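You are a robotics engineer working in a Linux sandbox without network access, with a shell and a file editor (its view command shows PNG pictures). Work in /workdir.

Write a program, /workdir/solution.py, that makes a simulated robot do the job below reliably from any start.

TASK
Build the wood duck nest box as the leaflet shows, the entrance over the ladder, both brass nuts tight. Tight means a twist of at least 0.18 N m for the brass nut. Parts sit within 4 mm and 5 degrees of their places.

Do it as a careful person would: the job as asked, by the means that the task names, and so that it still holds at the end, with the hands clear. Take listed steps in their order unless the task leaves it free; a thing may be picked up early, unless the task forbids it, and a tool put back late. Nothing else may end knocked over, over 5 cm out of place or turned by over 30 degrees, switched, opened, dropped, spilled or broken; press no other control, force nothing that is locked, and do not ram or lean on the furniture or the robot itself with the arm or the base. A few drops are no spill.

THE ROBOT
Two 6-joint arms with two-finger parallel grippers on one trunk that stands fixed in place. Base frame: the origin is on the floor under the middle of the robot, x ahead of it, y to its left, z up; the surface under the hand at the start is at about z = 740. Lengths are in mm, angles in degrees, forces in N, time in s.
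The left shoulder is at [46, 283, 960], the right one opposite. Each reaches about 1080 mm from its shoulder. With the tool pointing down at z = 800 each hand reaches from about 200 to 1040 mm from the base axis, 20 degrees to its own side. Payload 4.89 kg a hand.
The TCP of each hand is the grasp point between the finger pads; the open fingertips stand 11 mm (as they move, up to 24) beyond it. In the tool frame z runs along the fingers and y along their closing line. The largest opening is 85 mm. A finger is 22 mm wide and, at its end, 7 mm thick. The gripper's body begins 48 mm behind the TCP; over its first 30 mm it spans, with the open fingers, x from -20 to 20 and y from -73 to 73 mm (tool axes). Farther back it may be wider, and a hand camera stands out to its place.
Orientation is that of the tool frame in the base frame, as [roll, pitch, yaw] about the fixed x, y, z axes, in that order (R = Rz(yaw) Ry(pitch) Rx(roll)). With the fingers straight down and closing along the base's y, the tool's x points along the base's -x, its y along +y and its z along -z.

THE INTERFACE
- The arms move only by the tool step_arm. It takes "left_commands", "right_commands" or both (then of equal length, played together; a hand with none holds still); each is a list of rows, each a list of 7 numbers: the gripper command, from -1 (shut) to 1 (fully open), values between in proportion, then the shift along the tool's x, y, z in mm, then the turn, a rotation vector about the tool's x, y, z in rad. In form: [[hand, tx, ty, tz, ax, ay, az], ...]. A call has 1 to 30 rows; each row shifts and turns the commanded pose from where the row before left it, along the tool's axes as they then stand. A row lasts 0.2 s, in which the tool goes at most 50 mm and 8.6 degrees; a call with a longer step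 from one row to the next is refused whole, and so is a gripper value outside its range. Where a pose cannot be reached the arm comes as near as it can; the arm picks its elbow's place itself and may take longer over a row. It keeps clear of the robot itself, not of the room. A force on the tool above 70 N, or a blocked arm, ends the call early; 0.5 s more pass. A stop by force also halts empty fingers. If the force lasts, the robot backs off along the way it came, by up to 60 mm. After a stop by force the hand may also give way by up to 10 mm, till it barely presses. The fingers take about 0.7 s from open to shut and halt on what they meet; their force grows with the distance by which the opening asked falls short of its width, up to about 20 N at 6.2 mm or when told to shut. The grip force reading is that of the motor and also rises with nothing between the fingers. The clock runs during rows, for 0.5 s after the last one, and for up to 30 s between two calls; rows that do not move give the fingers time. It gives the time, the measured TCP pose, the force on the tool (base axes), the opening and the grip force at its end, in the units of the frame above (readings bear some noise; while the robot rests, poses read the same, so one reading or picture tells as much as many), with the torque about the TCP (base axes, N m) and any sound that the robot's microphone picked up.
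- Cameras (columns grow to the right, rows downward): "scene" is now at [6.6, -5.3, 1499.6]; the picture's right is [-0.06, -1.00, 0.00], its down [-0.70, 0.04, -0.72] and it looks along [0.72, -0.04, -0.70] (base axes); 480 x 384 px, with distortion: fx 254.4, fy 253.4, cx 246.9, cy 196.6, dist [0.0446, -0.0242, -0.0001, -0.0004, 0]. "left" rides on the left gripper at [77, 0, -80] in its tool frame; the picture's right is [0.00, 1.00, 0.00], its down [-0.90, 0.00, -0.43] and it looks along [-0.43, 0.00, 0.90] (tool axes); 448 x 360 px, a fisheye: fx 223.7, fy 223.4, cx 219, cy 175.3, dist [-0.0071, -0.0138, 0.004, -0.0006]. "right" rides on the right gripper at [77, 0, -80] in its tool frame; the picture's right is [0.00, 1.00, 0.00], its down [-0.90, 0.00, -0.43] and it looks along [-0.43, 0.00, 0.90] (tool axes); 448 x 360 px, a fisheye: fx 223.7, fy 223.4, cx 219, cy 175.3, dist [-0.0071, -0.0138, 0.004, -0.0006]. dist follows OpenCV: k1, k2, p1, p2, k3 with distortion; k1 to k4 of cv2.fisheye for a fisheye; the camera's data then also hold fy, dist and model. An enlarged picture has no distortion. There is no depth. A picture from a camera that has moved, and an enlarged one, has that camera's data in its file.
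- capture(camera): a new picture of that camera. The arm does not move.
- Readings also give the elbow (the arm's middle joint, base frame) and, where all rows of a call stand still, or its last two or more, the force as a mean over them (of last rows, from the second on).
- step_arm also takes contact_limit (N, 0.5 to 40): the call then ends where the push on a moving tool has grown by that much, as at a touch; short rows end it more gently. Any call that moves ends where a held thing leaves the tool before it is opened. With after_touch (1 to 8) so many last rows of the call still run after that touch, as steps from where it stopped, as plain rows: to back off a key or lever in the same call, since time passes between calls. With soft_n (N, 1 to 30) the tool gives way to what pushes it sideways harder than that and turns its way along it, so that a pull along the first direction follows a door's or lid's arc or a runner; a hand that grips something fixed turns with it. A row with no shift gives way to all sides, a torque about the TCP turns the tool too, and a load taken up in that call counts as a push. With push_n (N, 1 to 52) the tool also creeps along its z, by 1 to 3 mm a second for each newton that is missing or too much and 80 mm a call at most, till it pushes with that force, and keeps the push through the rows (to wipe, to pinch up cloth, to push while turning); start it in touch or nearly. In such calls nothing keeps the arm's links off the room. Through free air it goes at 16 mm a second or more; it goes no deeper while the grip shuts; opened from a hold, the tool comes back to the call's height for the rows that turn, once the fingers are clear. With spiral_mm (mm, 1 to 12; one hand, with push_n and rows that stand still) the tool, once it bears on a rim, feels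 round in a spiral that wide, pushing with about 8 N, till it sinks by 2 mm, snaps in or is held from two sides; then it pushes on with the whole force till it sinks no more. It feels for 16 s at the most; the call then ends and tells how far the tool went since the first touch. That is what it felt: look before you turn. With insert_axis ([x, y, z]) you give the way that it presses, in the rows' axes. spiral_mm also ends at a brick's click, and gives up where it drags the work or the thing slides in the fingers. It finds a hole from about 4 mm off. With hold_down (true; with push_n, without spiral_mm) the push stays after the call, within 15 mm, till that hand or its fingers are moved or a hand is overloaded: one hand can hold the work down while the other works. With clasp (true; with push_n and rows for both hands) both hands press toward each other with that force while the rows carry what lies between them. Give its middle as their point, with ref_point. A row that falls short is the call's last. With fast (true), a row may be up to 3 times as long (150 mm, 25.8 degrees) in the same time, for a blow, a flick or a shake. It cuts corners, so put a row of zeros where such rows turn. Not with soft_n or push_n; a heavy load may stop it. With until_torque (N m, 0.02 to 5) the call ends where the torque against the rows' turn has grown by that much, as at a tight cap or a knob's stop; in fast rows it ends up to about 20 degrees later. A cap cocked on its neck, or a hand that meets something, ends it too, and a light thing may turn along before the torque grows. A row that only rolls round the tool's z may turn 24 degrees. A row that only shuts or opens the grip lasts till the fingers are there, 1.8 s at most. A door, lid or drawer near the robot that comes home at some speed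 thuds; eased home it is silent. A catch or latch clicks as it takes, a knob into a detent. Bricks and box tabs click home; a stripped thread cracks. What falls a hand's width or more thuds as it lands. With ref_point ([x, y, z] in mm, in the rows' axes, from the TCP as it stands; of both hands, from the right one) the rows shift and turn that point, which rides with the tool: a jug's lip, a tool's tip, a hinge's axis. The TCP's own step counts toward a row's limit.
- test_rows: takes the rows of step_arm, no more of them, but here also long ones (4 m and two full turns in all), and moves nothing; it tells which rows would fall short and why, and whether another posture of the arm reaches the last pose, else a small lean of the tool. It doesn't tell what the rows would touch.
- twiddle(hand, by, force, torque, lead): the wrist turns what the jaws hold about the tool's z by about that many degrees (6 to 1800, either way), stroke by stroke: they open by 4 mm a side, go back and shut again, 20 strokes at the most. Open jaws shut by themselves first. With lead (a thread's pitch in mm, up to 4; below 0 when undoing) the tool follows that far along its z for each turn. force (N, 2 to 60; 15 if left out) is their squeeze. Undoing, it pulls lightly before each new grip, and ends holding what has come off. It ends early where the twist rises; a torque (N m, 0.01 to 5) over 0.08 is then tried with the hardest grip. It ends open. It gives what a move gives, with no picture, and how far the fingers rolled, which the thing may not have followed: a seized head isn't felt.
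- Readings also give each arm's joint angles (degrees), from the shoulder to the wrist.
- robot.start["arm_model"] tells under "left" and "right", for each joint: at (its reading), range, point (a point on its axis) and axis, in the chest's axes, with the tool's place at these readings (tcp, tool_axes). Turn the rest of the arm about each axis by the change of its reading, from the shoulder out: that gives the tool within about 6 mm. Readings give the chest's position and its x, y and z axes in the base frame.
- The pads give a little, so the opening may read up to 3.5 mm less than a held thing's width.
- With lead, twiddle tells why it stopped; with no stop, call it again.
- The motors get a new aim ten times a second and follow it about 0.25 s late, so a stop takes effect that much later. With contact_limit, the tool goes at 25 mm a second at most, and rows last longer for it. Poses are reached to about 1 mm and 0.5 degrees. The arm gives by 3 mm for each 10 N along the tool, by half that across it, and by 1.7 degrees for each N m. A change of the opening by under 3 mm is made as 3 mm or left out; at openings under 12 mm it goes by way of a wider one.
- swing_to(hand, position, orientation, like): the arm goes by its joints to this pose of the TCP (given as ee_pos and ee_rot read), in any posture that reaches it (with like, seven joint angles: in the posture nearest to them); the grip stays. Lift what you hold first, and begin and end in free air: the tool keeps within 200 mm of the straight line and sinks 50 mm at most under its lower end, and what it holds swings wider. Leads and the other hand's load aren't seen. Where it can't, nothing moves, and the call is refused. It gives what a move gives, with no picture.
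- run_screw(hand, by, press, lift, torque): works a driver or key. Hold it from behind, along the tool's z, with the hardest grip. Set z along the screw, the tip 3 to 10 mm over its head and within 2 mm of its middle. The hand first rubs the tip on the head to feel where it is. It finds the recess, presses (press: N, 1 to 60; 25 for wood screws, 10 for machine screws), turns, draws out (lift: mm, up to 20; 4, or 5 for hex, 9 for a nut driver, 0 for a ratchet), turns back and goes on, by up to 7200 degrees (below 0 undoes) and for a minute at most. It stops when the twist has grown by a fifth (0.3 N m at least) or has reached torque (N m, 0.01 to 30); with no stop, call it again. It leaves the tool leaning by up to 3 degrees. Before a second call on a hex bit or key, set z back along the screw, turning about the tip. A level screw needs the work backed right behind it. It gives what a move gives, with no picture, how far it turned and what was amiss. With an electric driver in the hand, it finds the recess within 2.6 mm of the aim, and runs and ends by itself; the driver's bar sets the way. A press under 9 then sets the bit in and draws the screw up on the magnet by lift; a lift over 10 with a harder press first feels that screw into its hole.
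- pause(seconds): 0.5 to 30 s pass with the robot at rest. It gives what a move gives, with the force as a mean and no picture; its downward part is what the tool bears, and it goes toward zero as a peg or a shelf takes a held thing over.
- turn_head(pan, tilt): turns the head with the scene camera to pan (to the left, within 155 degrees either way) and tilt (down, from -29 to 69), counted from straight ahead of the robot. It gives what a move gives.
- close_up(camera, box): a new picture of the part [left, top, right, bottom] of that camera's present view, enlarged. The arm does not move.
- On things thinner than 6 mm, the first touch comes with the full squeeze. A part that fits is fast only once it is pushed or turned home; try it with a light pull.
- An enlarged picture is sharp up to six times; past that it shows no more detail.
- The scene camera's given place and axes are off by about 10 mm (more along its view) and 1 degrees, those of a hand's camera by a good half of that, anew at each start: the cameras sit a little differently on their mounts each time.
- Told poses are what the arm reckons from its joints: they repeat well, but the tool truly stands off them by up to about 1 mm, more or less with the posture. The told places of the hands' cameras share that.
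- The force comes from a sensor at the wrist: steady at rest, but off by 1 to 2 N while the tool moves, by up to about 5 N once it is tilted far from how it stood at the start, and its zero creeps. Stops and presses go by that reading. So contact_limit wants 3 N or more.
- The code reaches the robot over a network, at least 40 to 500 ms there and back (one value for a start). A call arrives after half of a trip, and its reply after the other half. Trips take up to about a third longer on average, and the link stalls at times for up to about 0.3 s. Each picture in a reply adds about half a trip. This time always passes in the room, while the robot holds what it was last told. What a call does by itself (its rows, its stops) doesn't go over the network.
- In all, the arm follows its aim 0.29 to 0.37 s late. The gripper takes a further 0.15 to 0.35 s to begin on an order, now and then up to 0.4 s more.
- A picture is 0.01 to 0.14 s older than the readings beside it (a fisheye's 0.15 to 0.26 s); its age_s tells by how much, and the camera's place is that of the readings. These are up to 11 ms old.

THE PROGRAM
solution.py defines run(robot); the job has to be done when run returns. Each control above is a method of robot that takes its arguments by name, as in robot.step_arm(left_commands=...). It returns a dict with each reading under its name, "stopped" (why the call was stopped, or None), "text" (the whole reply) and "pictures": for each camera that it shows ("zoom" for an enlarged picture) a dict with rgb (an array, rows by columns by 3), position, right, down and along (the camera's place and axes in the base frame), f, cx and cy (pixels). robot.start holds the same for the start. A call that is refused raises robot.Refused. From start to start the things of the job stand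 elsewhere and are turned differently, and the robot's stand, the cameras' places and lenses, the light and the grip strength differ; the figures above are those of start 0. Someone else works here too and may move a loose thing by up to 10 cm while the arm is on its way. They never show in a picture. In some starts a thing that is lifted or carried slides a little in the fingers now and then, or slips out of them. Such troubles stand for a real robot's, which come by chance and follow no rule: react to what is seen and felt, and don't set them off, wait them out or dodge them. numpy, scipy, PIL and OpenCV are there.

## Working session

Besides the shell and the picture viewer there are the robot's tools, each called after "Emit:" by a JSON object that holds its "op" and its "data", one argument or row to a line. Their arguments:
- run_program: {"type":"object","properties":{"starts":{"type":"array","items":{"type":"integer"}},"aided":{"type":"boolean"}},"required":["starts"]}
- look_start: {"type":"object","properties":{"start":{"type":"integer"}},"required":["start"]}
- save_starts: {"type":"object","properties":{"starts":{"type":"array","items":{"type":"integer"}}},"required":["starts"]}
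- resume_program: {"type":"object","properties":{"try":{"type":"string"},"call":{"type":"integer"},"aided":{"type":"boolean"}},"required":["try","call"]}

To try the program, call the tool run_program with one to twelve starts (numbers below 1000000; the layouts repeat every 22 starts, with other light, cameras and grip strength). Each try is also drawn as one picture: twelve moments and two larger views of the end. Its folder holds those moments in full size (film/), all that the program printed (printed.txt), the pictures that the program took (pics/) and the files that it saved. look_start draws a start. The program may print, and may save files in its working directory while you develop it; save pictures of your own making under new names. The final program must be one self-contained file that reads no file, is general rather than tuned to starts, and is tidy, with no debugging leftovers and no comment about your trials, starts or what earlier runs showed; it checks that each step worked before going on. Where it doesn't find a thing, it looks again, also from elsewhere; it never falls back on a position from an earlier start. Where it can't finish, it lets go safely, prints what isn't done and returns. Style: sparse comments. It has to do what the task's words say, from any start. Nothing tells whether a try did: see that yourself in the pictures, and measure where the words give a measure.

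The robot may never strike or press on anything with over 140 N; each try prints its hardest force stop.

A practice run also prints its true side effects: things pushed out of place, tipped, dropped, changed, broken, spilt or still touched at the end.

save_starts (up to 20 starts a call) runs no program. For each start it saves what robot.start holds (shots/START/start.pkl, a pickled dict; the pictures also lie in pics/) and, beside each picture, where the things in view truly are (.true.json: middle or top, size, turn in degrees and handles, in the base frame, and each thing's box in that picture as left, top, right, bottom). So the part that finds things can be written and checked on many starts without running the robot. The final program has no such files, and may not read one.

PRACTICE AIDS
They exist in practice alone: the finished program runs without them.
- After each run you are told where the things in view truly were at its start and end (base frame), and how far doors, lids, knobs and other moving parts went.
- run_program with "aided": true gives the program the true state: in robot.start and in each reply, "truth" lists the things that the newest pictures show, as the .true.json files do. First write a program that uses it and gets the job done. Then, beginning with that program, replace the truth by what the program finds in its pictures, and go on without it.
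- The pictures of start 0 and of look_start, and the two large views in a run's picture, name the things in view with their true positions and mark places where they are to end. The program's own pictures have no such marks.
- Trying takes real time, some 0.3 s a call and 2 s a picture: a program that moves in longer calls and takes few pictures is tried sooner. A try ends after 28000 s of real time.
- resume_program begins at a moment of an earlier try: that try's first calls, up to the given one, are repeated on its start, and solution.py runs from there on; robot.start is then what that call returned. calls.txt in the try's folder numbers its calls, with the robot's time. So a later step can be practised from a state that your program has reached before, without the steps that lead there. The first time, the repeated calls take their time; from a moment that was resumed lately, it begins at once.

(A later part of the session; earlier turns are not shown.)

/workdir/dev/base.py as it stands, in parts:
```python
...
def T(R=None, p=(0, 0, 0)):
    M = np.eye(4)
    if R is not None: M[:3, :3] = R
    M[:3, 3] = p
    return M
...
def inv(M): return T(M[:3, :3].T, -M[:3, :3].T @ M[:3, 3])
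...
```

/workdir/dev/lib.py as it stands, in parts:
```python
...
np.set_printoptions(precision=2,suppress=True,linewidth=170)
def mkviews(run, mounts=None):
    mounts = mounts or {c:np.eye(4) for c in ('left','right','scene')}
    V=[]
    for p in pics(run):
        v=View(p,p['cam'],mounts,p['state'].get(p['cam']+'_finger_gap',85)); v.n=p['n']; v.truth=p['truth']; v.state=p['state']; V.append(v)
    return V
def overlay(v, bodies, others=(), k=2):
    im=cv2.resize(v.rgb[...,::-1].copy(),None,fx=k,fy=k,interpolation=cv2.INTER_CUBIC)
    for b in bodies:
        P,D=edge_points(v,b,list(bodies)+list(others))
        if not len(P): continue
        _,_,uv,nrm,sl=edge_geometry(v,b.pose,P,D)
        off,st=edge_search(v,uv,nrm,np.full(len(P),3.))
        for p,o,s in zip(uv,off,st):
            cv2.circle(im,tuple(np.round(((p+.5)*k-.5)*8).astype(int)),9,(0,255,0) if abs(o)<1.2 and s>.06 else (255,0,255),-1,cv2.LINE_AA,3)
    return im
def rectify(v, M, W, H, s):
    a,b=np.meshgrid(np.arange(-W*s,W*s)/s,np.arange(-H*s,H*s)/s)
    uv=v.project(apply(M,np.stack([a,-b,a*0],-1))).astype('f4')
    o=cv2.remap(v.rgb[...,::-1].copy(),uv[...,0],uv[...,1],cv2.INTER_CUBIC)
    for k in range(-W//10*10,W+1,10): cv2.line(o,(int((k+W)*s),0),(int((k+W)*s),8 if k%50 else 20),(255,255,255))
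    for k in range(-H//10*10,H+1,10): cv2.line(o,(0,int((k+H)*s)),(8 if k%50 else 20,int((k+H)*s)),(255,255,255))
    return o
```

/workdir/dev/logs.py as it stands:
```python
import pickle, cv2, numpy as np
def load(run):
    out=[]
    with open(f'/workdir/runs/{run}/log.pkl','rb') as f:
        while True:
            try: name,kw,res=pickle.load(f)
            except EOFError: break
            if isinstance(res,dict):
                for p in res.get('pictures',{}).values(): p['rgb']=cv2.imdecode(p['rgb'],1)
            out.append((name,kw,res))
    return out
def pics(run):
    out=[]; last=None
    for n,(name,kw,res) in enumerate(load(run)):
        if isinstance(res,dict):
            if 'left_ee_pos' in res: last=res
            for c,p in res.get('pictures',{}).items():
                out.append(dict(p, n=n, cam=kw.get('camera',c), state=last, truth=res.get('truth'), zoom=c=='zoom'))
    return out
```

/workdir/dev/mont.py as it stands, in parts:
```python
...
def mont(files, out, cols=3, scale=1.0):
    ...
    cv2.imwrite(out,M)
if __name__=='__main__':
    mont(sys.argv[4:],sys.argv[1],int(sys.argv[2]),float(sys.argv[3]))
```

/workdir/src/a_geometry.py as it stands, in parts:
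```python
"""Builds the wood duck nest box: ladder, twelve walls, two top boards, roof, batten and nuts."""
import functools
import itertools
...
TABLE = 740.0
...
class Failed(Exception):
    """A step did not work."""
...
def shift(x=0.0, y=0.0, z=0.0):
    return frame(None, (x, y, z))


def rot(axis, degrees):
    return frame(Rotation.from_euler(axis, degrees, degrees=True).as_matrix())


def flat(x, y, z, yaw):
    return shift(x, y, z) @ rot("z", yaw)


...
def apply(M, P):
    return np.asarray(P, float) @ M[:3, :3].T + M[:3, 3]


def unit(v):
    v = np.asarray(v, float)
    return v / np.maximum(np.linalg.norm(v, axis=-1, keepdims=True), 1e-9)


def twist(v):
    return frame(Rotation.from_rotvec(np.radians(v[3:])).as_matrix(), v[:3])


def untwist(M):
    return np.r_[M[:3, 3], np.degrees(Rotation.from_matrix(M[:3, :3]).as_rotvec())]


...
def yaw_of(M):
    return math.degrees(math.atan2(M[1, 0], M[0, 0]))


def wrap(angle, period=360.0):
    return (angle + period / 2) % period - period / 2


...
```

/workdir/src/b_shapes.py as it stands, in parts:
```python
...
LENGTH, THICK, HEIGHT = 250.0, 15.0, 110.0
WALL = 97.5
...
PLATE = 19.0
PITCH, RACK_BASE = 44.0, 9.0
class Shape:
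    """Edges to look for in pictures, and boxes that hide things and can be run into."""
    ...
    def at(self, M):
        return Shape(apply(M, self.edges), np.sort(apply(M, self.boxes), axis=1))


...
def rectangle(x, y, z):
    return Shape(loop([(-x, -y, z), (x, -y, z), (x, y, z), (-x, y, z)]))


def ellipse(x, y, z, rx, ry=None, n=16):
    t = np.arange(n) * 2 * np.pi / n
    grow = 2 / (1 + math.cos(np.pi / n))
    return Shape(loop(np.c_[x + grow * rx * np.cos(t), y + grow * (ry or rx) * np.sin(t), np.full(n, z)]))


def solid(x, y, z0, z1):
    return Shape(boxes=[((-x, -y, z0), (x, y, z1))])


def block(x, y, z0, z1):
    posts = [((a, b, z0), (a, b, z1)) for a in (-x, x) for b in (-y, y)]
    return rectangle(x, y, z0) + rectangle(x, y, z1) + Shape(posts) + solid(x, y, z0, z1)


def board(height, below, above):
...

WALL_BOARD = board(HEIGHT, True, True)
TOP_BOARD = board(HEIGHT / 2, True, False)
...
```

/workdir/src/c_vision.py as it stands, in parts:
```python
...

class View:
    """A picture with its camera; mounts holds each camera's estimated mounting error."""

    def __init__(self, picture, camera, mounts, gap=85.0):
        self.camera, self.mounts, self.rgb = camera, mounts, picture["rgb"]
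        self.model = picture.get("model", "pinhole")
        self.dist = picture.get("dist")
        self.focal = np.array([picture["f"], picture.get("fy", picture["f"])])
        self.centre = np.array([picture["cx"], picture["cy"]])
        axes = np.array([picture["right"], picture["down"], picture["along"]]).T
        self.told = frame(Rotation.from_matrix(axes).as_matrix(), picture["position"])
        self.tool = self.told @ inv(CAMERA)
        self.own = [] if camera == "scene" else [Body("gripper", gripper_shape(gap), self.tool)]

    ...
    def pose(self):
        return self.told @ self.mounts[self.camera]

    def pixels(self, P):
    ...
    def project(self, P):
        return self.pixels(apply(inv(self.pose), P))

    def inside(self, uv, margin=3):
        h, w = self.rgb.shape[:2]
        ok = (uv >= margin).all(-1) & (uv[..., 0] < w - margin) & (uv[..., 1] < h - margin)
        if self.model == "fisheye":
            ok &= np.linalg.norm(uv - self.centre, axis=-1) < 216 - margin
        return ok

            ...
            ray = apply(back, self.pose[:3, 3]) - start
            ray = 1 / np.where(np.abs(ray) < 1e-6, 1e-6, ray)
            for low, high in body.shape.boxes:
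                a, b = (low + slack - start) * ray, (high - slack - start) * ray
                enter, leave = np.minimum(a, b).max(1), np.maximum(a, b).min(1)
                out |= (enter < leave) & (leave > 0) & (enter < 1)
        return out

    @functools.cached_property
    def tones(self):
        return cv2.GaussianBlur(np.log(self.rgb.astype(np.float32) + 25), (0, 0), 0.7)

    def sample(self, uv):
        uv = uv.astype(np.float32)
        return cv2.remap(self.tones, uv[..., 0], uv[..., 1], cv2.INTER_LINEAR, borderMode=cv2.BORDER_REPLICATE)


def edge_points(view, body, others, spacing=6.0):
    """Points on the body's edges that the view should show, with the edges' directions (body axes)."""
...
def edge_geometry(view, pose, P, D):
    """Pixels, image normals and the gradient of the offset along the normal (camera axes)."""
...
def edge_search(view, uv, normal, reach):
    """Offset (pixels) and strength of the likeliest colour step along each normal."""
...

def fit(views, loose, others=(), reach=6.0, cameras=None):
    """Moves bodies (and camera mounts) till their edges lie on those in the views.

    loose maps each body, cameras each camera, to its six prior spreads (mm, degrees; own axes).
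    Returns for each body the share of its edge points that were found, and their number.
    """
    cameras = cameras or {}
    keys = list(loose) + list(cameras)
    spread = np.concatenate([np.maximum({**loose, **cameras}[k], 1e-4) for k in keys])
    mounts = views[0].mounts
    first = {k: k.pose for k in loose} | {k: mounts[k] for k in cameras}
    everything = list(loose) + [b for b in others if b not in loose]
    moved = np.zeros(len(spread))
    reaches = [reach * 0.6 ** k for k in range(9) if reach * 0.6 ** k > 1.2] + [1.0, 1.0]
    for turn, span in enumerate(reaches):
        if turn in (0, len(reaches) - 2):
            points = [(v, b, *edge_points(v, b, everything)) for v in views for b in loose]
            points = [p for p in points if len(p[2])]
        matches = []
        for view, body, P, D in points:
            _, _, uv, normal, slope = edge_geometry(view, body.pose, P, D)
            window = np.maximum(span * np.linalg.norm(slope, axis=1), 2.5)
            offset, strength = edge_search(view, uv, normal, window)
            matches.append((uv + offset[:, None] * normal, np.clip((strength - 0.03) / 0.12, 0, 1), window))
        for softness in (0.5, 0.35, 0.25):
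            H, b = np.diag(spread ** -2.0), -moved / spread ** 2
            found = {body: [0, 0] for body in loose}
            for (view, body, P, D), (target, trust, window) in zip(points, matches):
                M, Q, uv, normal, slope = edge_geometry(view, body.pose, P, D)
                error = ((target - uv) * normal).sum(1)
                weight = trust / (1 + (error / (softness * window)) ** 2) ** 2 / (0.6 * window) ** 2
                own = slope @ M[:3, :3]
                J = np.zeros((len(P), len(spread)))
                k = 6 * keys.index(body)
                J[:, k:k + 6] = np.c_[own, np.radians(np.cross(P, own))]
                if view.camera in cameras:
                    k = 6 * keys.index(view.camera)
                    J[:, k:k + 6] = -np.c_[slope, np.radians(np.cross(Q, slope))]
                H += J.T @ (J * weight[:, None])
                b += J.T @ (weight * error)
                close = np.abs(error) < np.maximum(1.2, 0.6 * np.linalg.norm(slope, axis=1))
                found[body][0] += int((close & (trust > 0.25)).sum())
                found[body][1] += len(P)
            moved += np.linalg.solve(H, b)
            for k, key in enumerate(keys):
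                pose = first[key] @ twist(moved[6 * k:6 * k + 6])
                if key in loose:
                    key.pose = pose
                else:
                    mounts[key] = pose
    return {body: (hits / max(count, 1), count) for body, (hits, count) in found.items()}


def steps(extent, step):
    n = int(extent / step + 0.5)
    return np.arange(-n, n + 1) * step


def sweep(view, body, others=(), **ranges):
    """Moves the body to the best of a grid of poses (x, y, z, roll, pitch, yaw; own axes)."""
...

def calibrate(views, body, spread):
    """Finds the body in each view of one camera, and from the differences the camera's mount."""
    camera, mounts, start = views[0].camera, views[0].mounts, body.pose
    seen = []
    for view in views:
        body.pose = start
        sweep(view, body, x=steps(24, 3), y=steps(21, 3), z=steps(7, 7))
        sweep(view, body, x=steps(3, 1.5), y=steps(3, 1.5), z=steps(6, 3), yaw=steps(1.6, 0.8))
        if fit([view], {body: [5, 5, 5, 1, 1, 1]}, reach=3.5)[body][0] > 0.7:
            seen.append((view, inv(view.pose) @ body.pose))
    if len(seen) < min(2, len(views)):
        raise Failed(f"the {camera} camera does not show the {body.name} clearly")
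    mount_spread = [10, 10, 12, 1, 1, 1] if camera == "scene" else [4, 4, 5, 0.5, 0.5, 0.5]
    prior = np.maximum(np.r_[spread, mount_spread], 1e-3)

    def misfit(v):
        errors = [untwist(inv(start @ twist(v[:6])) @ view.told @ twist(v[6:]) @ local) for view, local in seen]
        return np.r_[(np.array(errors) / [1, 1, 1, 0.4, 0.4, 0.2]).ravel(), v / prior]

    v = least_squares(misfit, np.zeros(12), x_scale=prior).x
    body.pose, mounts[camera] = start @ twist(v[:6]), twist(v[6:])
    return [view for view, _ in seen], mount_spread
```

```bash
cd /workdir; python - <<'EOF'
import re
s=open('src/c_vision.py').read()
s=s.replace('''class View:
    """A picture with its camera; mounts holds each camera's estimated mounting error."""

    def __init__(self, picture, camera, mounts, gap=85.0):
        self.camera, self.mounts, self.rgb = camera, mounts, picture["rgb"]
''','''class Camera:
    """pose is the error of the camera's mount, grey the table's colour as it sees it."""

    def __init__(self, name):
        self.name, self.pose, self.grey = name, np.eye(4), None
        self.spread = [10, 10, 12, 1, 1, 1] if name == "scene" else [4, 4, 5, 0.5, 0.5, 0.5]


class View:
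    def __init__(self, picture, camera, gap=85.0):
        self.camera, self.rgb = camera, picture["rgb"]
''')
s=s.replace('''[] if camera == "scene" else''','''[] if camera.name == "scene" else''')
s=s.replace("return self.told @ self.mounts[self.camera]","return self.told @ self.camera.pose")
s=s.replace('''def fit(views, loose, others=(), reach=6.0, cameras=None):
    """Moves bodies (and camera mounts) till their edges lie on those in the views.

    loose maps each body, cameras each camera, to its six prior spreads (mm, degrees; own axes).
    Returns for each body the share of its edge points that were found, and their number.
    """
    cameras = cameras or {}
    keys = list(loose) + list(cameras)
    spread = np.concatenate([np.maximum({**loose, **cameras}[k], 1e-4) for k in keys])
    mounts = views[0].mounts
    first = {k: k.pose for k in loose} | {k: mounts[k] for k in cameras}
    everything = list(loose) + [b for b in others if b not in loose]
''','''def fit(views, loose, others=(), reach=6.0):
    """Moves bodies (and camera mounts) till their edges lie on those in the views.

    loose maps each body or camera to its six prior spreads (mm, degrees; own axes).
    Returns for each body the share of its edge points that were found, and their number.
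    """
    keys, first = list(loose), [k.pose for k in loose]
    spread = np.maximum(np.concatenate(list(loose.values())), 1e-4)
    bodies = [k for k in keys if isinstance(k, Body)]
    everything = bodies + [b for b in others if b not in bodies]
''')
s=s.replace("for v in views for b in loose]","for v in views for b in bodies]").replace("found = {body: [0, 0] for body in loose}","found = {body: [0, 0] for body in bodies}")
s=s.replace("if view.camera in cameras:","if view.camera in loose:")
s=s.replace('''                pose = first[key] @ twist(moved[6 * k:6 * k + 6])
                if key in loose:
                    key.pose = pose
                else:
                    mounts[key] = pose
''','''                key.pose = first[k] @ twist(moved[6 * k:6 * k + 6])
''')
s=s[:s.index('def calibrate')]
s+='''def calibrate(views, body, spread, extent=24):
    """Finds the body in each view of one camera, and from the differences the camera's mount."""
    camera, start, seen = views[0].camera, body.pose, []
    for view in views:
        body.pose = start
        sweep(view, body, x=steps(extent, 3), y=steps(extent, 3), z=steps(7, 7))
        sweep(view, body, x=steps(3, 1.5), y=steps(3, 1.5), z=steps(6, 3), yaw=steps(1.6, 0.8))
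        if fit([view], {body: [5, 5, 5, 1, 1, 1]}, reach=3.5)[body][0] > 0.65:
            seen.append((view, inv(view.pose) @ body.pose))
    body.pose = start
    if len(seen) < 2:
        raise Failed(f"the {camera.name} camera does not show the {body.name} clearly")
    prior = np.maximum(np.r_[spread, camera.spread], 1e-3)

    def misfit(v):
        errors = [untwist(inv(start @ twist(v[:6])) @ view.told @ twist(v[6:]) @ local) for view, local in seen]
        return np.r_[(np.array(errors) / [1, 1, 1, 0.4, 0.4, 0.2]).ravel(), v / prior]

    v = least_squares(misfit, np.zeros(12), x_scale=prior).x
    body.pose, camera.pose = start @ twist(v[:6]), twist(v[6:])
    fit([view for view, _ in seen], {body: spread, camera: camera.spread}, reach=2.5)
'''
open('src/c_vision.py','w').write(s)

s=open('src/b_shapes.py').read()
s=s[:s.index('WALL_BOARD =')]
s+='''def peg(x, r, z0, z1):
    return (ellipse(0, 0, z1, r, n=8) + solid(r, r, z0, z1)).at(shift(x))


def holes(spacing, r, z):
    return ellipse(-spacing, 0, z, r, n=10) + ellipse(spacing, 0, z, r, n=10)


def together(shapes):
    return sum(shapes, Shape())


def floor_shape(plate=PLATE, y=74.5, a=31.75, b=11.75, ia=25.7, ib=5.65, top=44.0):
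    halves = [board(HEIGHT / 2, False, True).at(flat(x, 0, plate, 90)) for x in (-WALL, WALL)]
    socket = block(a, b, plate, top) + rectangle(ia, ib, top)
    return block(LENGTH / 2, LENGTH / 2, 0, plate) + together(halves) + socket.at(shift(0, y))


def ladder_shape(a=100.0, b=25.0, first=-54.0, pitch=23.5, rung=3.5, wide=25.0, low=4.0, top=14.0):
    rungs = [block(rung, wide, z, z + low).at(shift(first + k * pitch)) for k in range(7) for z in (0, top)]
    return block(a, b, low, top) + together(rungs)


def roof_shape(a=140.0, b=62.5, t=12.0, ra=65.0, rb=7.0, top=32.0, spacing=WALL, r=5.0):
    return block(a, b, 0, t) + block(ra, rb, t, top) + holes(spacing, r, t)


def batten_shape(a=140.0, b=20.0, t=8.0, spacing=WALL, r=4.0):
    return block(a, b, 0, t) + holes(spacing, r, t)


def nut_shape(r=14.0, t=15.0, hole=3.25):
    return ellipse(0, 0, t, r) + ellipse(0, 0, 0, r) + ellipse(0, 0, t, hole, n=8) + Shape(
        boxes=[((-x * r, -y * r, 0), (x * r, y * r, t)) for x, y in ((0.7, 0.7), (0.95, 0.35), (0.35, 0.95))])


WALL_BOARD = board(HEIGHT, True, True)
ENTRANCE = WALL_BOARD + together(
    Shape(ellipse(0, 55, y, 50, 38.5, 28).edges).at(rot("x", 90)) for y in (-THICK / 2, THICK / 2))
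TOP_BOARD = board(HEIGHT / 2, True, False) + peg(-66, 4, 55, 73) + peg(66, 4, 55, 73) + peg(0, 3, 55, 92)
FLOOR, LADDER, ROOF, BATTEN, NUT = floor_shape(), ladder_shape(), roof_shape(), batten_shape(), nut_shape()
RACK = solid(80, 157, 0, RACK_BASE) + solid(10, 153, 0, 31).at(shift(-58)) + solid(10, 153, 0, 31).at(shift(58))


def slot(side, k):
    return shift(0, side * (k - 3) * PITCH, RACK_BASE)


def full_rack(side):
    return RACK + together((WALL_BOARD if k < 6 else TOP_BOARD).at(slot(side, k)) for k in range(7))


class Body:
    def __init__(self, name, shape, pose):
        self.name, self.shape, self.pose = name, shape, pose
'''
open('src/b_shapes.py','w').write(s)
s=open('dev/lib.py').read()
a=s.index('def mkviews'); b=s.index('def overlay')
s=s[:a]+'''def mkviews(run, mounts=None):
    cams={c:Camera(c) for c in ('left','right','scene')}
    for c in cams:
        if mounts: cams[c].pose=mounts[c]
    V=[]
    for p in pics(run):
        v=View(p,cams[p['cam']],p['state'].get(p['cam']+'_finger_gap',85)); v.n=p['n']; v.truth=p['truth']; v.state=p['state']; V.append(v)
    return V
RUNS=['006_start0','006_start2','006_start4']+[f'007_start{s}' for s in (1,5,7,9,10,12,13,14,15,16,17,18)]
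'''+s[b:]
open('dev/lib.py','w').write(s)
EOF
cd dev; cat > t_rack.py <<'EOF'
from lib import *
import pickle
def racks(): return full_rack(1).at(shift(0,335))+full_rack(-1).at(shift(0,-335))
cams={}
for run in RUNS:
    V=mkviews(run); y0=[t for t in V[0].truth if t['name']=='entrance board'][0]['centre'][1]-203
    v=[v for v in V if v.model=='radial'][-1]; t=time.time()
    R=Body('racks',racks(),shift(740,0,740))
    s1=sweep(v,R,x=steps(120,4),y=steps(260,4),yaw=steps(1.5,1.5))
    s2=sweep(v,R,x=steps(8,4),y=steps(48,4),z=steps(20,10),yaw=steps(1.5,.75))
    q=fit([v],{R:[10,10,10,1,1,1]},reach=6)
    print(run,y0,'%.2f %.2f'%(s1,s2),untwist(inv(shift(740,y0,740))@R.pose),q[R],'%.1f'%(time.time()-t))
EOF
python t_rack.py
```

```text
006_start0 0.0 0.65 0.59 [ 7.84 16.74 -2.34  0.87 -0.17  0.09] (0.8381374722838137, 451) 0.7
006_start2 100.0 0.64 0.63 [-1.65 -6.84 -4.5  -0.42 -0.04  0.29] (0.8140096618357487, 414) 0.6
006_start4 150.0 0.65 0.61 [ 9.43  2.29  4.53  0.34 -0.11 -0.7 ] (0.8350730688935282, 479) 0.7
007_start1 0.0 0.60 0.64 [ 0.93 -7.86 10.44  0.31 -0.36 -1.15] (0.83451536643026, 423) 0.6
007_start5 50.0 0.59 0.61 [10.76  6.88  9.72 -0.16 -0.18 -0.04] (0.8101604278074866, 374) 0.6
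007_start7 0.0 0.63 0.61 [-9.57 -4.78 -8.48 -0.46 -0.08 -0.16] (0.8347639484978541, 466) 0.6
007_start9 50.0 0.59 0.63 [ 6.67  2.76 19.45  0.51 -0.67 -0.1 ] (0.8198198198198198, 444) 0.7
007_start10 0.0 0.55 0.58 [  9.7    3.62 -17.61   0.08  -0.06  -0.67] (0.839622641509434, 424) 0.6
007_start12 100.0 0.61 0.64 [-4.2  11.14 12.88  0.34 -0.2   0.51] (0.8009708737864077, 412) 0.5
007_start13 50.0 0.64 0.61 [11.59 -0.74 -1.82 -0.09 -0.04  0.56] (0.8316831683168316, 404) 0.5
007_start14 0.0 0.66 0.63 [ 8.07 -7.4  -4.61 -0.06  0.   -0.53] (0.8365384615384616, 416) 0.6
007_start15 0.0 0.60 0.63 [31.6   3.51 21.24  0.54 -0.87  0.25] (0.8278481012658228, 395) 0.6
007_start16 150.0 0.58 0.61 [17.16 17.7  -5.41 -0.08 -0.23  0.54] (0.7904509283819628, 377) 0.5
007_start17 50.0 0.65 0.64 [-11.93   6.05  -1.34   0.14   0.03   0.17] (0.8021390374331551, 374) 0.5
007_start18 -50.0 0.62 0.61 [-12.78  -0.28   6.87  -0.55   0.21   0.92] (0.7828418230563002, 373) 0.5
```

```bash
cd /workdir; cat > src/d_finding.py <<'EOF'


# ---------------------------------------------------------------- finding things by their colour

# Ranges of red over green, green over blue and brightness (logarithms), counted from the table's.
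COLOURS = {
    "table": ((-0.06, 0.07), (-0.06, 0.09), (-1.2, 0.18)),
    "paper": ((-0.12, 0.02), (-0.14, 0.05), (0.15, 2.0)),
    "cedar": ((0.21, 0.8), (0.2, 1.3), (-2.0, 0.45)),
    "green": ((-0.45, -0.07), (0.1, 0.7), (-2.0, 0.2)),
    "pale": ((-0.08, 0.2), (0.07, 0.42), (-0.05, 2.0)),
    "brass": ((-0.08, 0.28), (0.38, 1.8), (-0.6, 0.7)),
}
CELL = 3.0


def hues(view, uv):
    t = view.sample(uv)
    return np.stack([t[..., 0] - t[..., 1], t[..., 1] - t[..., 2], t[..., 1]], -1)


def coloured(view, uv, colour):
    low, high = np.array(COLOURS[colour]).T
    c = hues(view, uv) - view.camera.grey
    return ((c > low) & (c < high)).all(-1)


def grid(area, z, cell=CELL):
    x, y = np.meshgrid(np.arange(area[0], area[1], cell), np.arange(area[2], area[3], cell))
    return np.stack([x, y, np.full_like(x, z)], -1)


def learn_grey(views, area):
    """The commonest dull colour on the table is the table's."""
    seen = []
    for view in views:
        uv = view.project(grid(area, TABLE, 8.0))
        seen.append(hues(view, uv)[view.inside(uv)])
    c = np.concatenate(seen)
    c = c[(np.abs(c[:, :2] - 0.09) < 0.2).all(1) & (c[:, 2] > 4.3)]
    tries = c[::len(c) // 60 + 1]
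    grey = max(tries, key=lambda g: (np.abs(c - g) < (0.03, 0.03, 0.15)).all(1).sum())
    views[0].camera.grey = np.median(c[(np.abs(c - grey) < (0.05, 0.05, 0.3)).all(1)], axis=0)


def chart(views, P, colour, others):
    """For a grid of points: 1 where the colour shows, -1 where another does, 0 where nothing is seen."""
    total, count = np.zeros(P.shape[:2]), np.zeros(P.shape[:2])
    for view in views:
        uv = view.project(P)
        seen = view.inside(uv) & ~view.covered(uv, others)
        total += seen * np.where(coloured(view, uv, colour), 1, -1)
        count += seen
    return (total / np.maximum(count, 1)).astype(np.float32)


def blobs(views, area, kind, others, count=3):
    """The likeliest poses on the table for a flat thing of that kind, with their scores."""
    a, b = kind.half
    margin = math.hypot(a, b) + 15
    P = grid(np.add(area, (-margin, margin, -margin, margin)), TABLE + kind.level)
    image = chart(views, P, kind.colour, others)
    x, y = np.meshgrid(*[steps(margin, CELL)] * 2)
    yaws = [0.0] if kind.period == 0 else np.arange(0, 90 if a == b else 180, 5.0)
    scores = []
    for yaw in yaws:
        c, s = math.cos(math.radians(yaw)), math.sin(math.radians(yaw))
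        out = np.maximum(np.abs(c * x + s * y) - a, np.abs(c * y - s * x) - b) if kind.period else np.hypot(x, y) - a
        core, ring = out < -1, (out > 3) & (out < 14)
        scores.append(cv2.filter2D(image, -1, (core / core.sum() - ring / ring.sum()).astype(np.float32) / 2))
    score, which = np.max(scores, 0), np.argmax(scores, 0)
    score[(P[..., 0] < area[0]) | (P[..., 0] > area[1]) | (P[..., 1] < area[2]) | (P[..., 1] > area[3])] = 0
    found = []
    while len(found) < count and score.max() > 0.2:
        at = np.unravel_index(score.argmax(), score.shape)
        found.append((flat(*P[at][:2], TABLE, yaws[which[at]]), float(score[at])))
        score[np.linalg.norm(P - P[at], axis=-1) < 1.6 * b] = 0
    return found


LYING = [8, 8, 0, 0, 0, 4]


def settle(views, body, others, extent, turn):
    """Fits a body that lies flat near its present pose; gives the share of its edges found and their number."""
    view = max(views, key=lambda v: len(edge_points(v, body, others)[0]))
    if extent > 3:
        sweep(view, body, others, x=steps(extent, 2), y=steps(extent, 2), yaw=steps(turn, 1.5))
    return fit(views, {body: np.multiply(LYING, [1, 1, 1, 1, 1, turn > 0])}, others, reach=3.5)[body]


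def find(views, area, kind, others):
    """The body of that kind that is best borne out by colour and edges, or None."""
    best, merit = None, 0.0
    candidates = blobs(views, area, kind, others)
    for pose, score in candidates:
        if score < 0.7 * candidates[0][1]:
            break
        for turn in range(0, kind.period or 1, 90 if kind.half[0] == kind.half[1] else 180):
            body = Body(kind.name, kind.shape, pose @ rot("z", turn), kind)
            share, count = settle(views, body, others, kind.half[1] / 8 + 5, 4.5 * (kind.period > 0))
            if share > 0.55 and count > 12 and share + score > merit:
                best, merit = body, share + score
                best.note = (round(score, 2), round(share, 2), count)
    return best
EOF
python - <<'EOF'
s=open('/workdir/src/c_vision.py').read()
s=s.replace('''    @functools.cached_property
    def tones''','''    def covered(self, uv, bodies):
        """Which pixels lie on or right beside one of the bodies."""
        mask = np.zeros(self.rgb.shape[:2], np.uint8)
        for body in list(bodies) + self.own:
            for box in body.shape.boxes:
                P = apply(inv(self.pose) @ body.pose, box[0] + FRAME * (box[1] - box[0]))
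                P = P[P[:, 2] > np.maximum(5, 0.22 * np.hypot(P[:, 0], P[:, 1]))]
                if len(P) > 2:
                    cv2.fillConvexPoly(mask, cv2.convexHull(np.round(self.pixels(P)).astype(np.int32)), 1)
        uv = uv.astype(np.float32)
        return cv2.remap(cv2.dilate(mask, np.ones((3, 3))), uv[..., 0], uv[..., 1], cv2.INTER_NEAREST) > 0

    @functools.cached_property
    def tones''')
s=s.replace('''class Camera:''','''FRAME = np.array([p for p in itertools.product(np.linspace(0, 1, 5), repeat=3) if sum(c in (0, 1) for c in p) > 1])


class Camera:''')
open('/workdir/src/c_vision.py','w').write(s)
s=open('/workdir/src/b_shapes.py').read()
s=s[:s.index('class Body')]+'''class Body:
    def __init__(self, name, shape, pose, kind=None):
        self.name, self.shape, self.pose, self.kind = name, shape, pose, kind


# half: the outline's half sides; level: the height it shows at; period: the turn that leaves it alike (0: any)
Kind = collections.namedtuple("Kind", "name shape colour half level period")
FLOOR = Kind("floor", floor_shape(), "cedar", (125, 125), 25, 360)
LADDER = Kind("ladder", ladder_shape(), "pale", (100, 25), 12, 360)
ROOF = Kind("roof half", roof_shape(), "green", (140, 62), 8, 180)
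BATTEN = Kind("batten", batten_shape(), "pale", (140, 20), 6, 180)
NUT = Kind("nut", nut_shape(), "brass", (14, 14), 10, 0)
'''
s=s.replace("FLOOR, LADDER, ROOF, BATTEN, NUT = floor_shape(), ladder_shape(), roof_shape(), batten_shape(), nut_shape()\n","")
open('/workdir/src/b_shapes.py','w').write(s)
s=open('/workdir/src/a_geometry.py').read()
s=s.replace("import functools","import collections\nimport functools")
open('/workdir/src/a_geometry.py','w').write(s)
EOF
cd dev; cat > t_find.py <<'EOF'
from lib import *
def racks(): return full_rack(1).at(shift(0,335))+full_rack(-1).at(shift(0,-335))
MM=pickle.load(open('mounts.pkl','rb'))
OUT={}; ims=[]
for run in RUNS:
    V=mkviews(run,MM[run]); T={t['name']:t for t in V[0].truth}; y0=T['entrance board']['centre'][1]-203
    t=time.time()
    R=Body('racks',racks(),shift(740,y0,740))
    S=[v for v in V if v.camera.name=='scene']; Z=[v for v in S if v.model=='pinhole']
    calibrate(Z,R,[.3,.3,0,0,0,0],extent=36)
    for c in ('left','right','scene'): learn_grey([v for v in V if v.camera.name==c],(600,1200,y0-600,y0+600))
    known=[R]; W=[v for v in V[3:] if v.model=='pinhole']
    area=(560,1250,y0-660,y0+660)
    print(run, untwist(S[0].camera.pose),'%.1f'%(time.time()-t))
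    for kind in (FLOOR,ROOF,ROOF,BATTEN,LADDER,NUT,NUT):
        t=time.time(); b=find(W,area,kind,known)
        if b is None: print('   NO',kind.name, [(p[:2,3],round(s,2)) for p,s in blobs(W,area,kind,known)]); continue
        known.append(b); e=''
        tt={'floor':'nest box floor','ladder':'duckling ladder'}.get(kind.name)
        if tt in T: e=f"err {b.pose[:2,3]-T[tt]['centre'][:2]} {wrap(yaw_of(b.pose)-T[tt]['yaw']+(180 if kind is FLOOR else 90)):.1f}"
        print('   %-9s %6.1f %6.1f %6.1f'%(kind.name,b.pose[0,3],b.pose[1,3]-y0,yaw_of(b.pose)),b.note,e,'%.1fs'%(time.time()-t))
    OUT[run]=dict(mounts={v.camera.name:v.camera.pose for v in V},y0=y0,things=[(b.name,b.pose) for b in known[1:]])
pickle.dump(OUT,open('found.pkl','wb'))
EOF
python t_find.py 2>&1 | head -130
```

```text
006_start0 [ 1.1   2.25 -6.72  0.09  0.79 -0.64] 0.6
   floor      805.5   -6.6   90.1 (0.65, 0.93, 1321) err [0.53 0.37] 0.1 1.0s
   roof half 1054.8 -231.0   77.4 (0.72, 0.91, 395)  0.7s
   roof half  955.1  392.4   92.3 (0.83, 0.67, 458)  0.6s
   batten     955.8 -572.6  167.3 (0.82, 0.57, 198)  0.7s
   ladder     619.5   16.6  -94.5 (0.96, 0.8, 775) err [ 0.49 -0.42] 0.5 0.9s
   nut        755.1 -162.3    0.0 (0.76, 0.84, 38)  0.2s
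   nut        636.5 -139.0    0.0 (0.67, 0.84, 74)  0.2s
006_start2 [-0.23 -9.    0.59 -0.22 -0.36  0.52] 0.5
   floor      835.7   -6.3   93.2 (0.66, 0.94, 1344) err [-0.26  0.67] 0.2 0.9s
   roof half 1079.6 -226.1   80.2 (0.71, 0.93, 330)  0.6s
   roof half  971.9  326.7   98.8 (0.85, 0.57, 498)  0.5s
   NO batten [(array([ 778.58, -446.42]), 0.86), (array([ 811.58, -452.42]), 0.74), (array([ 745.58, -440.42]), 0.72)]
   ladder     629.5   25.1  -83.7 (0.94, 0.82, 843) err [-0.48 -0.92] 0.3 1.1s
   nut        622.1  160.5    0.0 (0.92, 0.87, 52)  0.2s
   nut        622.1  160.5    0.0 (0.43, 0.87, 52)  0.3s
006_start4 [ 6.19  4.21 -4.07 -0.16 -0.43 -0.65] 0.5
   floor      814.8   -0.0   90.0 (0.67, 0.93, 1434) err [-0.17 -0.05] -0.0 1.0s
   roof half 1073.2 -342.7  156.0 (0.92, 0.8, 278)  0.6s
   roof half  958.5  291.8   84.3 (0.86, 0.75, 491)  0.5s
   NO batten [(array([ 745.58, -420.42]), 0.94), (array([ 712.58, -423.42]), 0.79), (array([ 778.58, -417.42]), 0.77)]
   ladder     627.7   34.9  -93.7 (0.98, 0.82, 757) err [-0.26 -1.12] 0.3 1.1s
   nut        762.5  157.5   -0.0 (0.64, 0.9, 39)  0.2s
   NO nut [(array([1239.2,  619.2]), 0.48), (array([624.2, 622.2]), 0.4), (array([624.2, 577.2]), 0.4)]
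007_start1 [-1.07  2.44  6.63 -0.27 -0.64 -0.88] 0.5
   floor      901.8   44.7   92.0 (0.72, 0.87, 1569) err [-0.16 -0.3 ] 0.0 1.1s
   roof half 1064.4 -314.7   12.4 (0.78, 0.82, 367)  0.7s
   roof half  963.0  365.9   93.7 (0.82, 0.63, 502)  0.6s
   NO batten [(array([ 805.58, -555.42]), 0.83), (array([ 772.58, -564.42]), 0.69), (array([ 838.58, -546.42]), 0.68)]
   ladder     670.9   -9.5  -88.7 (0.96, 0.83, 1062) err [ 0.91 -0.54] 0.3 1.2s
   nut        743.2 -127.2   -0.0 (0.96, 0.83, 84)  0.3s
   nut        912.6 -167.9    0.0 (0.95, 0.83, 59)  0.2s
007_start5 [14.3   6.31  0.04 -0.36 -0.48  0.16] 0.6
   floor      934.8   20.5  173.4 (0.57, 0.8, 1526) err [-0.19 -0.48] 0.4 1.0s
   roof half  997.1 -302.0  112.3 (0.84, 0.79, 509)  0.7s
   NO roof half [(array([979.89, 412.89]), 0.84), (array([961.89, 511.89]), 0.39), (array([ 994.89, -253.11]), 0.35)]
   NO batten [(array([ 724.58, -505.42]), 0.88), (array([ 757.58, -499.42]), 0.74), (array([ 691.58, -511.42]), 0.72)]
   ladder     657.5   12.1  -71.1 (0.97, 0.81, 1051) err [ 0.46 -0.89] -0.1 1.2s
   nut        721.3  150.2   -0.0 (0.91, 0.81, 67)  0.2s
   nut        664.0 -155.7    0.0 (0.48, 0.81, 54)  0.3s
007_start7 [  3.76 -14.05   3.34  -0.05  -0.51   0.24] 0.6
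   floor      884.4  -11.1 -103.0 (0.7, 0.88, 1662) err [0.38 0.9 ] 0.0 1.1s
   roof half 1067.0 -346.5   20.9 (0.79, 0.84, 369)  0.7s
   roof half  959.3  306.4   97.3 (0.8, 0.65, 574)  0.6s
   NO batten [(array([ 772.58, -561.42]), 0.9), (array([ 805.58, -561.42]), 0.77), (array([ 739.58, -561.42]), 0.75)]
   ladder     646.4  -15.2  -76.8 (0.96, 0.82, 1005) err [ 0.42 -0.18] 0.2 1.2s
   nut        591.7  164.9   -0.0 (0.76, 0.84, 81)  0.3s
   nut        671.9  142.1    0.0 (0.68, 0.76, 86)  0.3s
007_start9 [-5.62 -0.4   8.94 -0.96  0.37 -0.44] 0.6
   floor      874.4  -27.2  103.3 (0.66, 0.88, 1675) err [-0.56 -0.17] 0.3 1.1s
   roof half 1003.1 -425.1   76.8 (0.8, 0.87, 390)  0.7s
   roof half  969.3  414.1  100.7 (0.83, 0.76, 454)  0.6s
   NO batten [(array([ 754.58, -502.42]), 0.86), (array([ 721.58, -502.42]), 0.73), (array([ 787.58, -502.42]), 0.71)]
   ladder     656.0   -6.1  -79.7 (0.96, 0.81, 1029) err [ 0.01 -0.14] 0.3 1.3s
   nut        639.1  151.6   -0.0 (0.58, 0.86, 80)  0.4s
   nut        623.2 -157.5    0.0 (0.56, 0.82, 68)  0.4s
007_start10 [  9.98  -9.82 -17.67   0.07  -0.47  -0.5 ] 0.6
   floor      801.9  -32.8   90.2 (0.7, 0.92, 1660) err [0.9  0.21] 0.2 1.3s
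   roof half 1057.3 -278.3   98.7 (0.7, 0.87, 390)  0.7s
   roof half  979.7  319.6   90.6 (0.81, 0.72, 580)  0.6s
   batten     972.0 -533.1  177.1 (0.81, 0.59, 224)  0.7s
   ladder     622.8  -10.5  -85.0 (0.99, 0.8, 1043) err [-0.15 -0.45] 0.0 0.7s
   nut        616.0 -160.8    0.0 (0.92, 0.87, 61)  0.3s
   nut        603.1  146.5    0.0 (0.94, 0.8, 85)  0.2s
007_start12 [-1.    1.89 11.3  -0.19  0.62  0.05] 0.6
   floor      875.6    5.9   72.6 (0.61, 0.88, 1647) err [0.63 0.91] -0.4 1.1s
   roof half 1057.3 -308.1    1.2 (0.86, 0.78, 385)  0.7s
   roof half  966.3  339.2   85.2 (0.86, 0.74, 514)  0.6s
   batten     900.4 -554.0  171.6 (0.84, 0.62, 266)  0.7s
   ladder     636.2   -0.6  -90.0 (0.97, 0.83, 1070) err [ 0.19 -0.61] -0.0 1.3s
   nut        647.9  141.5   -0.0 (0.95, 0.79, 84)  0.3s
   nut        642.9 -132.4   -0.0 (0.69, 0.84, 89)  0.3s
007_start13 [-3.15  7.69 -8.93  0.12  0.07  0.4 ] 0.5
   floor      890.7   -3.9   72.1 (0.63, 0.92, 1637) err [-0.28  0.13] 0.1 1.0s
   roof half 1058.5 -294.2    5.1 (0.88, 0.77, 419)  0.6s
   roof half 1002.6  384.5   95.2 (0.78, 0.58, 433)  0.6s
   batten     831.5 -546.5  167.3 (0.82, 0.57, 314)  0.6s
   ladder     668.0   -8.9 -104.5 (0.95, 0.82, 1017) err [0.01 1.09] -0.5 0.9s
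   nut        672.7  134.7    0.0 (0.91, 0.89, 88)  0.2s
   nut        680.5 -143.0   -0.0 (0.62, 0.86, 69)  0.3s
007_start14 [-1.83  0.4  -8.67  0.06 -0.44 -0.27] 0.5
   floor      991.3  -15.9  -10.6 (0.58, 0.9, 1275) err [0.34 0.14] 0.4 1.0s
   roof half 1050.6 -297.6  173.8 (0.89, 0.82, 355)  0.6s
   roof half  953.6  331.0   86.3 (0.83, 0.66, 561)  0.6s
   NO batten [(array([ 754.58, -555.42]), 0.9), (array([ 787.58, -561.42]), 0.77), (array([ 721.58, -549.42]), 0.76)]
   ladder     699.8   23.5  -99.7 (0.96, 0.87, 993) err [-0.15 -0.5 ] 0.3 1.2s
   nut        810.8  104.2   -0.0 (0.9, 0.86, 95)  0.3s
   nut        688.2 -141.3    0.0 (0.91, 0.83, 78)  0.2s
007_start15 [-6.59  3.01 -7.36 -1.75  0.5  -0.34] 0.5
   floor      915.2    6.8 -166.4 (0.56, 0.81, 1612) err [-0.8 -0.2] 0.6 1.1s
   roof half 1029.4 -258.4    2.1 (0.83, 0.73, 428)  0.7s
   NO roof half [(array([964.89, 341.89]), 0.81), (array([901.89, 251.89]), 0.4), (array([955.89, 440.89]), 0.37)]
   NO batten [(array([ 754.58, -549.42]), 0.85), (array([ 721.58, -552.42]), 0.73), (array([ 787.58, -549.42]), 0.73)]
   ladder     701.4   -8.6  -88.9 (0.96, 0.84, 1095) err [-0.58 -0.59] 0.1 1.2s
   nut        720.5  129.0    0.0 (0.86, 0.85, 100)  0.3s
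   nut        650.4 -157.5   -0.0 (0.66, 0.83, 52)  0.3s
007_start16 [ 12.95  -4.07 -17.18  -0.71   0.01   0.57] 0.6
   floor      981.5  -32.1   95.2 (0.71, 0.87, 1316) err [-0.52 -0.11] 0.2 1.0s
   roof half  999.7 -341.7   70.4 (0.84, 0.85, 436)  0.6s
   roof half  960.3  335.5   95.6 (0.84, 0.62, 550)  0.6s
   NO batten [(array([ 796.58, -396.42]), 0.94), (array([ 763.58, -393.42]), 0.79), (array([ 829.58, -399.42]), 0.79)]
   ladder     684.3   71.3  -95.3 (0.9, 0.8, 1028) err [-0.7  -0.75] -0.3 1.2s
   nut        757.9    0.0   -0.0 (0.69, 0.79, 71)  0.3s
   nut        704.2  -66.8    0.0 (0.67, 0.77, 75)  0.3s
007_start17 [-0.57 -2.95  7.09  0.47  0.28  0.06] 0.5
   floor      861.2   39.3    1.6 (0.56, 0.9, 1630) err [0.2  0.31] -0.4 1.1s
   roof half 1078.9 -255.8  155.0 (0.87, 0.7, 382)  0.7s
   NO roof half [(array([964.89, 376.89]), 0.84), (array([967.89, 274.89]), 0.39), (array([964.89, 478.89]), 0.39)]
   NO batten [(array([ 817.58, -523.42]), 0.84), (array([ 850.58, -511.42]), 0.72), (array([ 784.58, -535.42]), 0.67)]
   ladder     662.6  -34.0  -91.2 (0.96, 0.84, 1101) err [ 0.58 -0.01] -0.2 1.2s
   nut        605.1  133.2    0.0 (0.95, 0.84, 97)  0.3s
   nut        782.5 -133.7    0.0 (0.71, 0.89, 71)  0.3s
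007_start18 [-2.49  0.97 14.63  0.38 -0.02  1.06] 0.6
   floor      858.4   -8.9 -170.5 (0.56, 0.87, 1735) err [-0.58  0.11] 0.5 1.2s
   roof half 1069.1 -328.7   80.7 (0.76, 0.92, 323)  0.7s
   roof half  946.7  337.6   91.4 (0.83, 0.72, 491)  0.6s
   NO batten [(array([ 766.58, -596.42]), 0.84), (array([ 733.58, -590.42]), 0.72), (array([ 799.58, -599.42]), 0.71)]
   ladder     635.6    7.9  -90.2 (0.98, 0.8, 1121) err [-0.43 -1.13] -0.2 1.2s
   nut        668.3 -137.7   -0.0 (0.64, 0.89, 81)  0.2s
   nut        668.3 -137.7   -0.0 (0.5, 0.88, 81)  0.3s
```

```bash
cd /workdir/dev; cat > t_dims.py <<'EOF'
from lib import *
import inspect
F=pickle.load(open('found.pkl','rb'))
def racks(): return full_rack(1).at(shift(0,335))+full_rack(-1).at(shift(0,-335))
def pfit(fn, p0, cases, reaches=(6,4,2.5,1.5,1.2), rot_ok=True):
    names=list(p0); p=np.array([p0[n] for n in names],float); poses=[c[1].copy() for c in cases]
    mk=lambda p: fn(**dict(zip(names,p)))
    for reach in reaches:
        sh=mk(p); dE=[(mk(p+0.01*e).edges-sh.edges)/0.01 for e in np.eye(len(p))]
        rowsJ=[];rowsE=[];rowsW=[]
        for i,(views,_,others) in enumerate(cases):
            b=Body('x',sh,poses[i])
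            for v in views:
                P,D=edge_points(v,b,others)
                if len(P)<3: continue
                A=sh.edges[:,0];B=sh.edges[:,1]-A;t=np.clip(((P[:,None]-A)*B).sum(2)/(B*B).sum(1),0,1)
                d=np.linalg.norm(A+t[...,None]*B-P[:,None],axis=2)+1-np.abs(D@unit(B).T); w=d.argmin(1); t=t[np.arange(len(P)),w][:,None]
                M,Q,uv,n,sl=edge_geometry(v,b.pose,P,D); win=np.maximum(reach*np.linalg.norm(sl,axis=1),2.5)
                off,st=edge_search(v,uv,n,win); own=sl@M[:3,:3]
                J=np.zeros((len(P),len(p)+3*len(cases)))
                for k,e in enumerate(dE): J[:,k]=(own*(e[w,0]*(1-t)+e[w,1]*t)).sum(1)
                J[:,len(p)+3*i:len(p)+3*i+3]=np.c_[own[:,:2],np.radians(np.cross(P,own))[:,2]*rot_ok]
                rowsJ.append(J);rowsE.append(off);rowsW.append(np.c_[np.clip((st-.03)/.12,0,1),win])
        J=np.concatenate(rowsJ);E=np.concatenate(rowsE);W=np.concatenate(rowsW); x=np.zeros(J.shape[1])
        for soft in (.6,.45,.35,.3,.3):
            w=W[:,0]/(1+((E-J@x)/(soft*W[:,1]))**2)**2/W[:,1]**2
            x=np.linalg.solve(J.T@(J*w[:,None])+np.eye(len(x))*.02,J.T@(w*E))
        p+=x[:len(p)]
        for i in range(len(cases)): d=x[len(p)+3*i:][:3]; poses[i]=poses[i]@flat(d[0],d[1],0,d[2])
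    print(fn.__name__,{n:round(float(a),2) for n,a in zip(names,p)},'inl %.2f'%(np.abs(E-J@x)<1.2).mean())
    return mk(p),poses
def defaults(fn): return {k:v.default for k,v in inspect.signature(fn).parameters.items()}
C={}
for run,f in F.items():
    V=[v for v in mkviews(run,f['mounts'])[3:] if v.model=='pinhole']
    R=Body('racks',racks(),shift(740,f['y0'],740))
    fl=[Body('f',floor_shape(),p) for n,p in f['things'] if n=='floor']
    for n,p in f['things']: C.setdefault(n,[]).append((V,p,[R]+(fl if n!='floor' else [])))
if __name__=='__main__':
    pfit(roof_shape,defaults(roof_shape),C['roof half'])
    pfit(batten_shape,defaults(batten_shape),C['batten'],(10,8,6,4,2.5,1.5,1.2))
    pfit(ladder_shape,defaults(ladder_shape),C['ladder'],(3,2,1.5,1.2))
    pfit(nut_shape,defaults(nut_shape),C['nut'],(3,2,1.5,1.2),False)
    pfit(floor_shape,defaults(floor_shape),C['floor'],(3,2,1.5,1.2))
EOF
python t_dims.py
```

```text
roof_shape {'a': 140.12, 'b': 64.0, 't': 11.97, 'ra': 64.45, 'rb': 9.78, 'top': 30.8, 'spacing': 97.54, 'r': 4.02} inl 0.92
batten_shape {'a': 142.6, 'b': 22.65, 't': 5.01, 'spacing': 98.85, 'r': 2.99} inl 0.80
ladder_shape {'a': 99.89, 'b': 25.21, 'first': -52.32, 'pitch': 23.11, 'rung': 4.1, 'wide': 25.03, 'low': 4.78, 'top': 13.63} inl 0.85
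nut_shape {'r': 13.95, 't': 15.04, 'hole': 2.61} inl 0.84
floor_shape {'plate': 18.22, 'y': 75.0, 'a': 31.92, 'b': 11.95, 'ia': 25.11, 'ib': 5.04, 'top': 43.72} inl 0.90
```

```bash
cd /workdir/dev; cat > t_d2.py <<'EOF'
from t_dims import *
ims=[]
for V,p,o in C['batten'][:3]:
    b=Body('b',batten_shape(),p)
    for v in sorted(V,key=lambda v:-len(edge_points(v,b,o)[0]))[:2]:
        ims.append(rectify(v,p@shift(0,0,8),160,35,4))
mont(ims,'v/a.png',1)
ims=[]
for V,p,o in C['roof half'][8:12]:
    b=Body('b',roof_shape(),p)
    for v in sorted(V,key=lambda v:-len(edge_points(v,b,o)[0]))[:2]:
        ims.append(rectify(v,p@shift(0,0,12),160,80,2.5))
mont(ims,'v/b.png',2)
EOF
python t_d2.py
```

```text
(no output)
```

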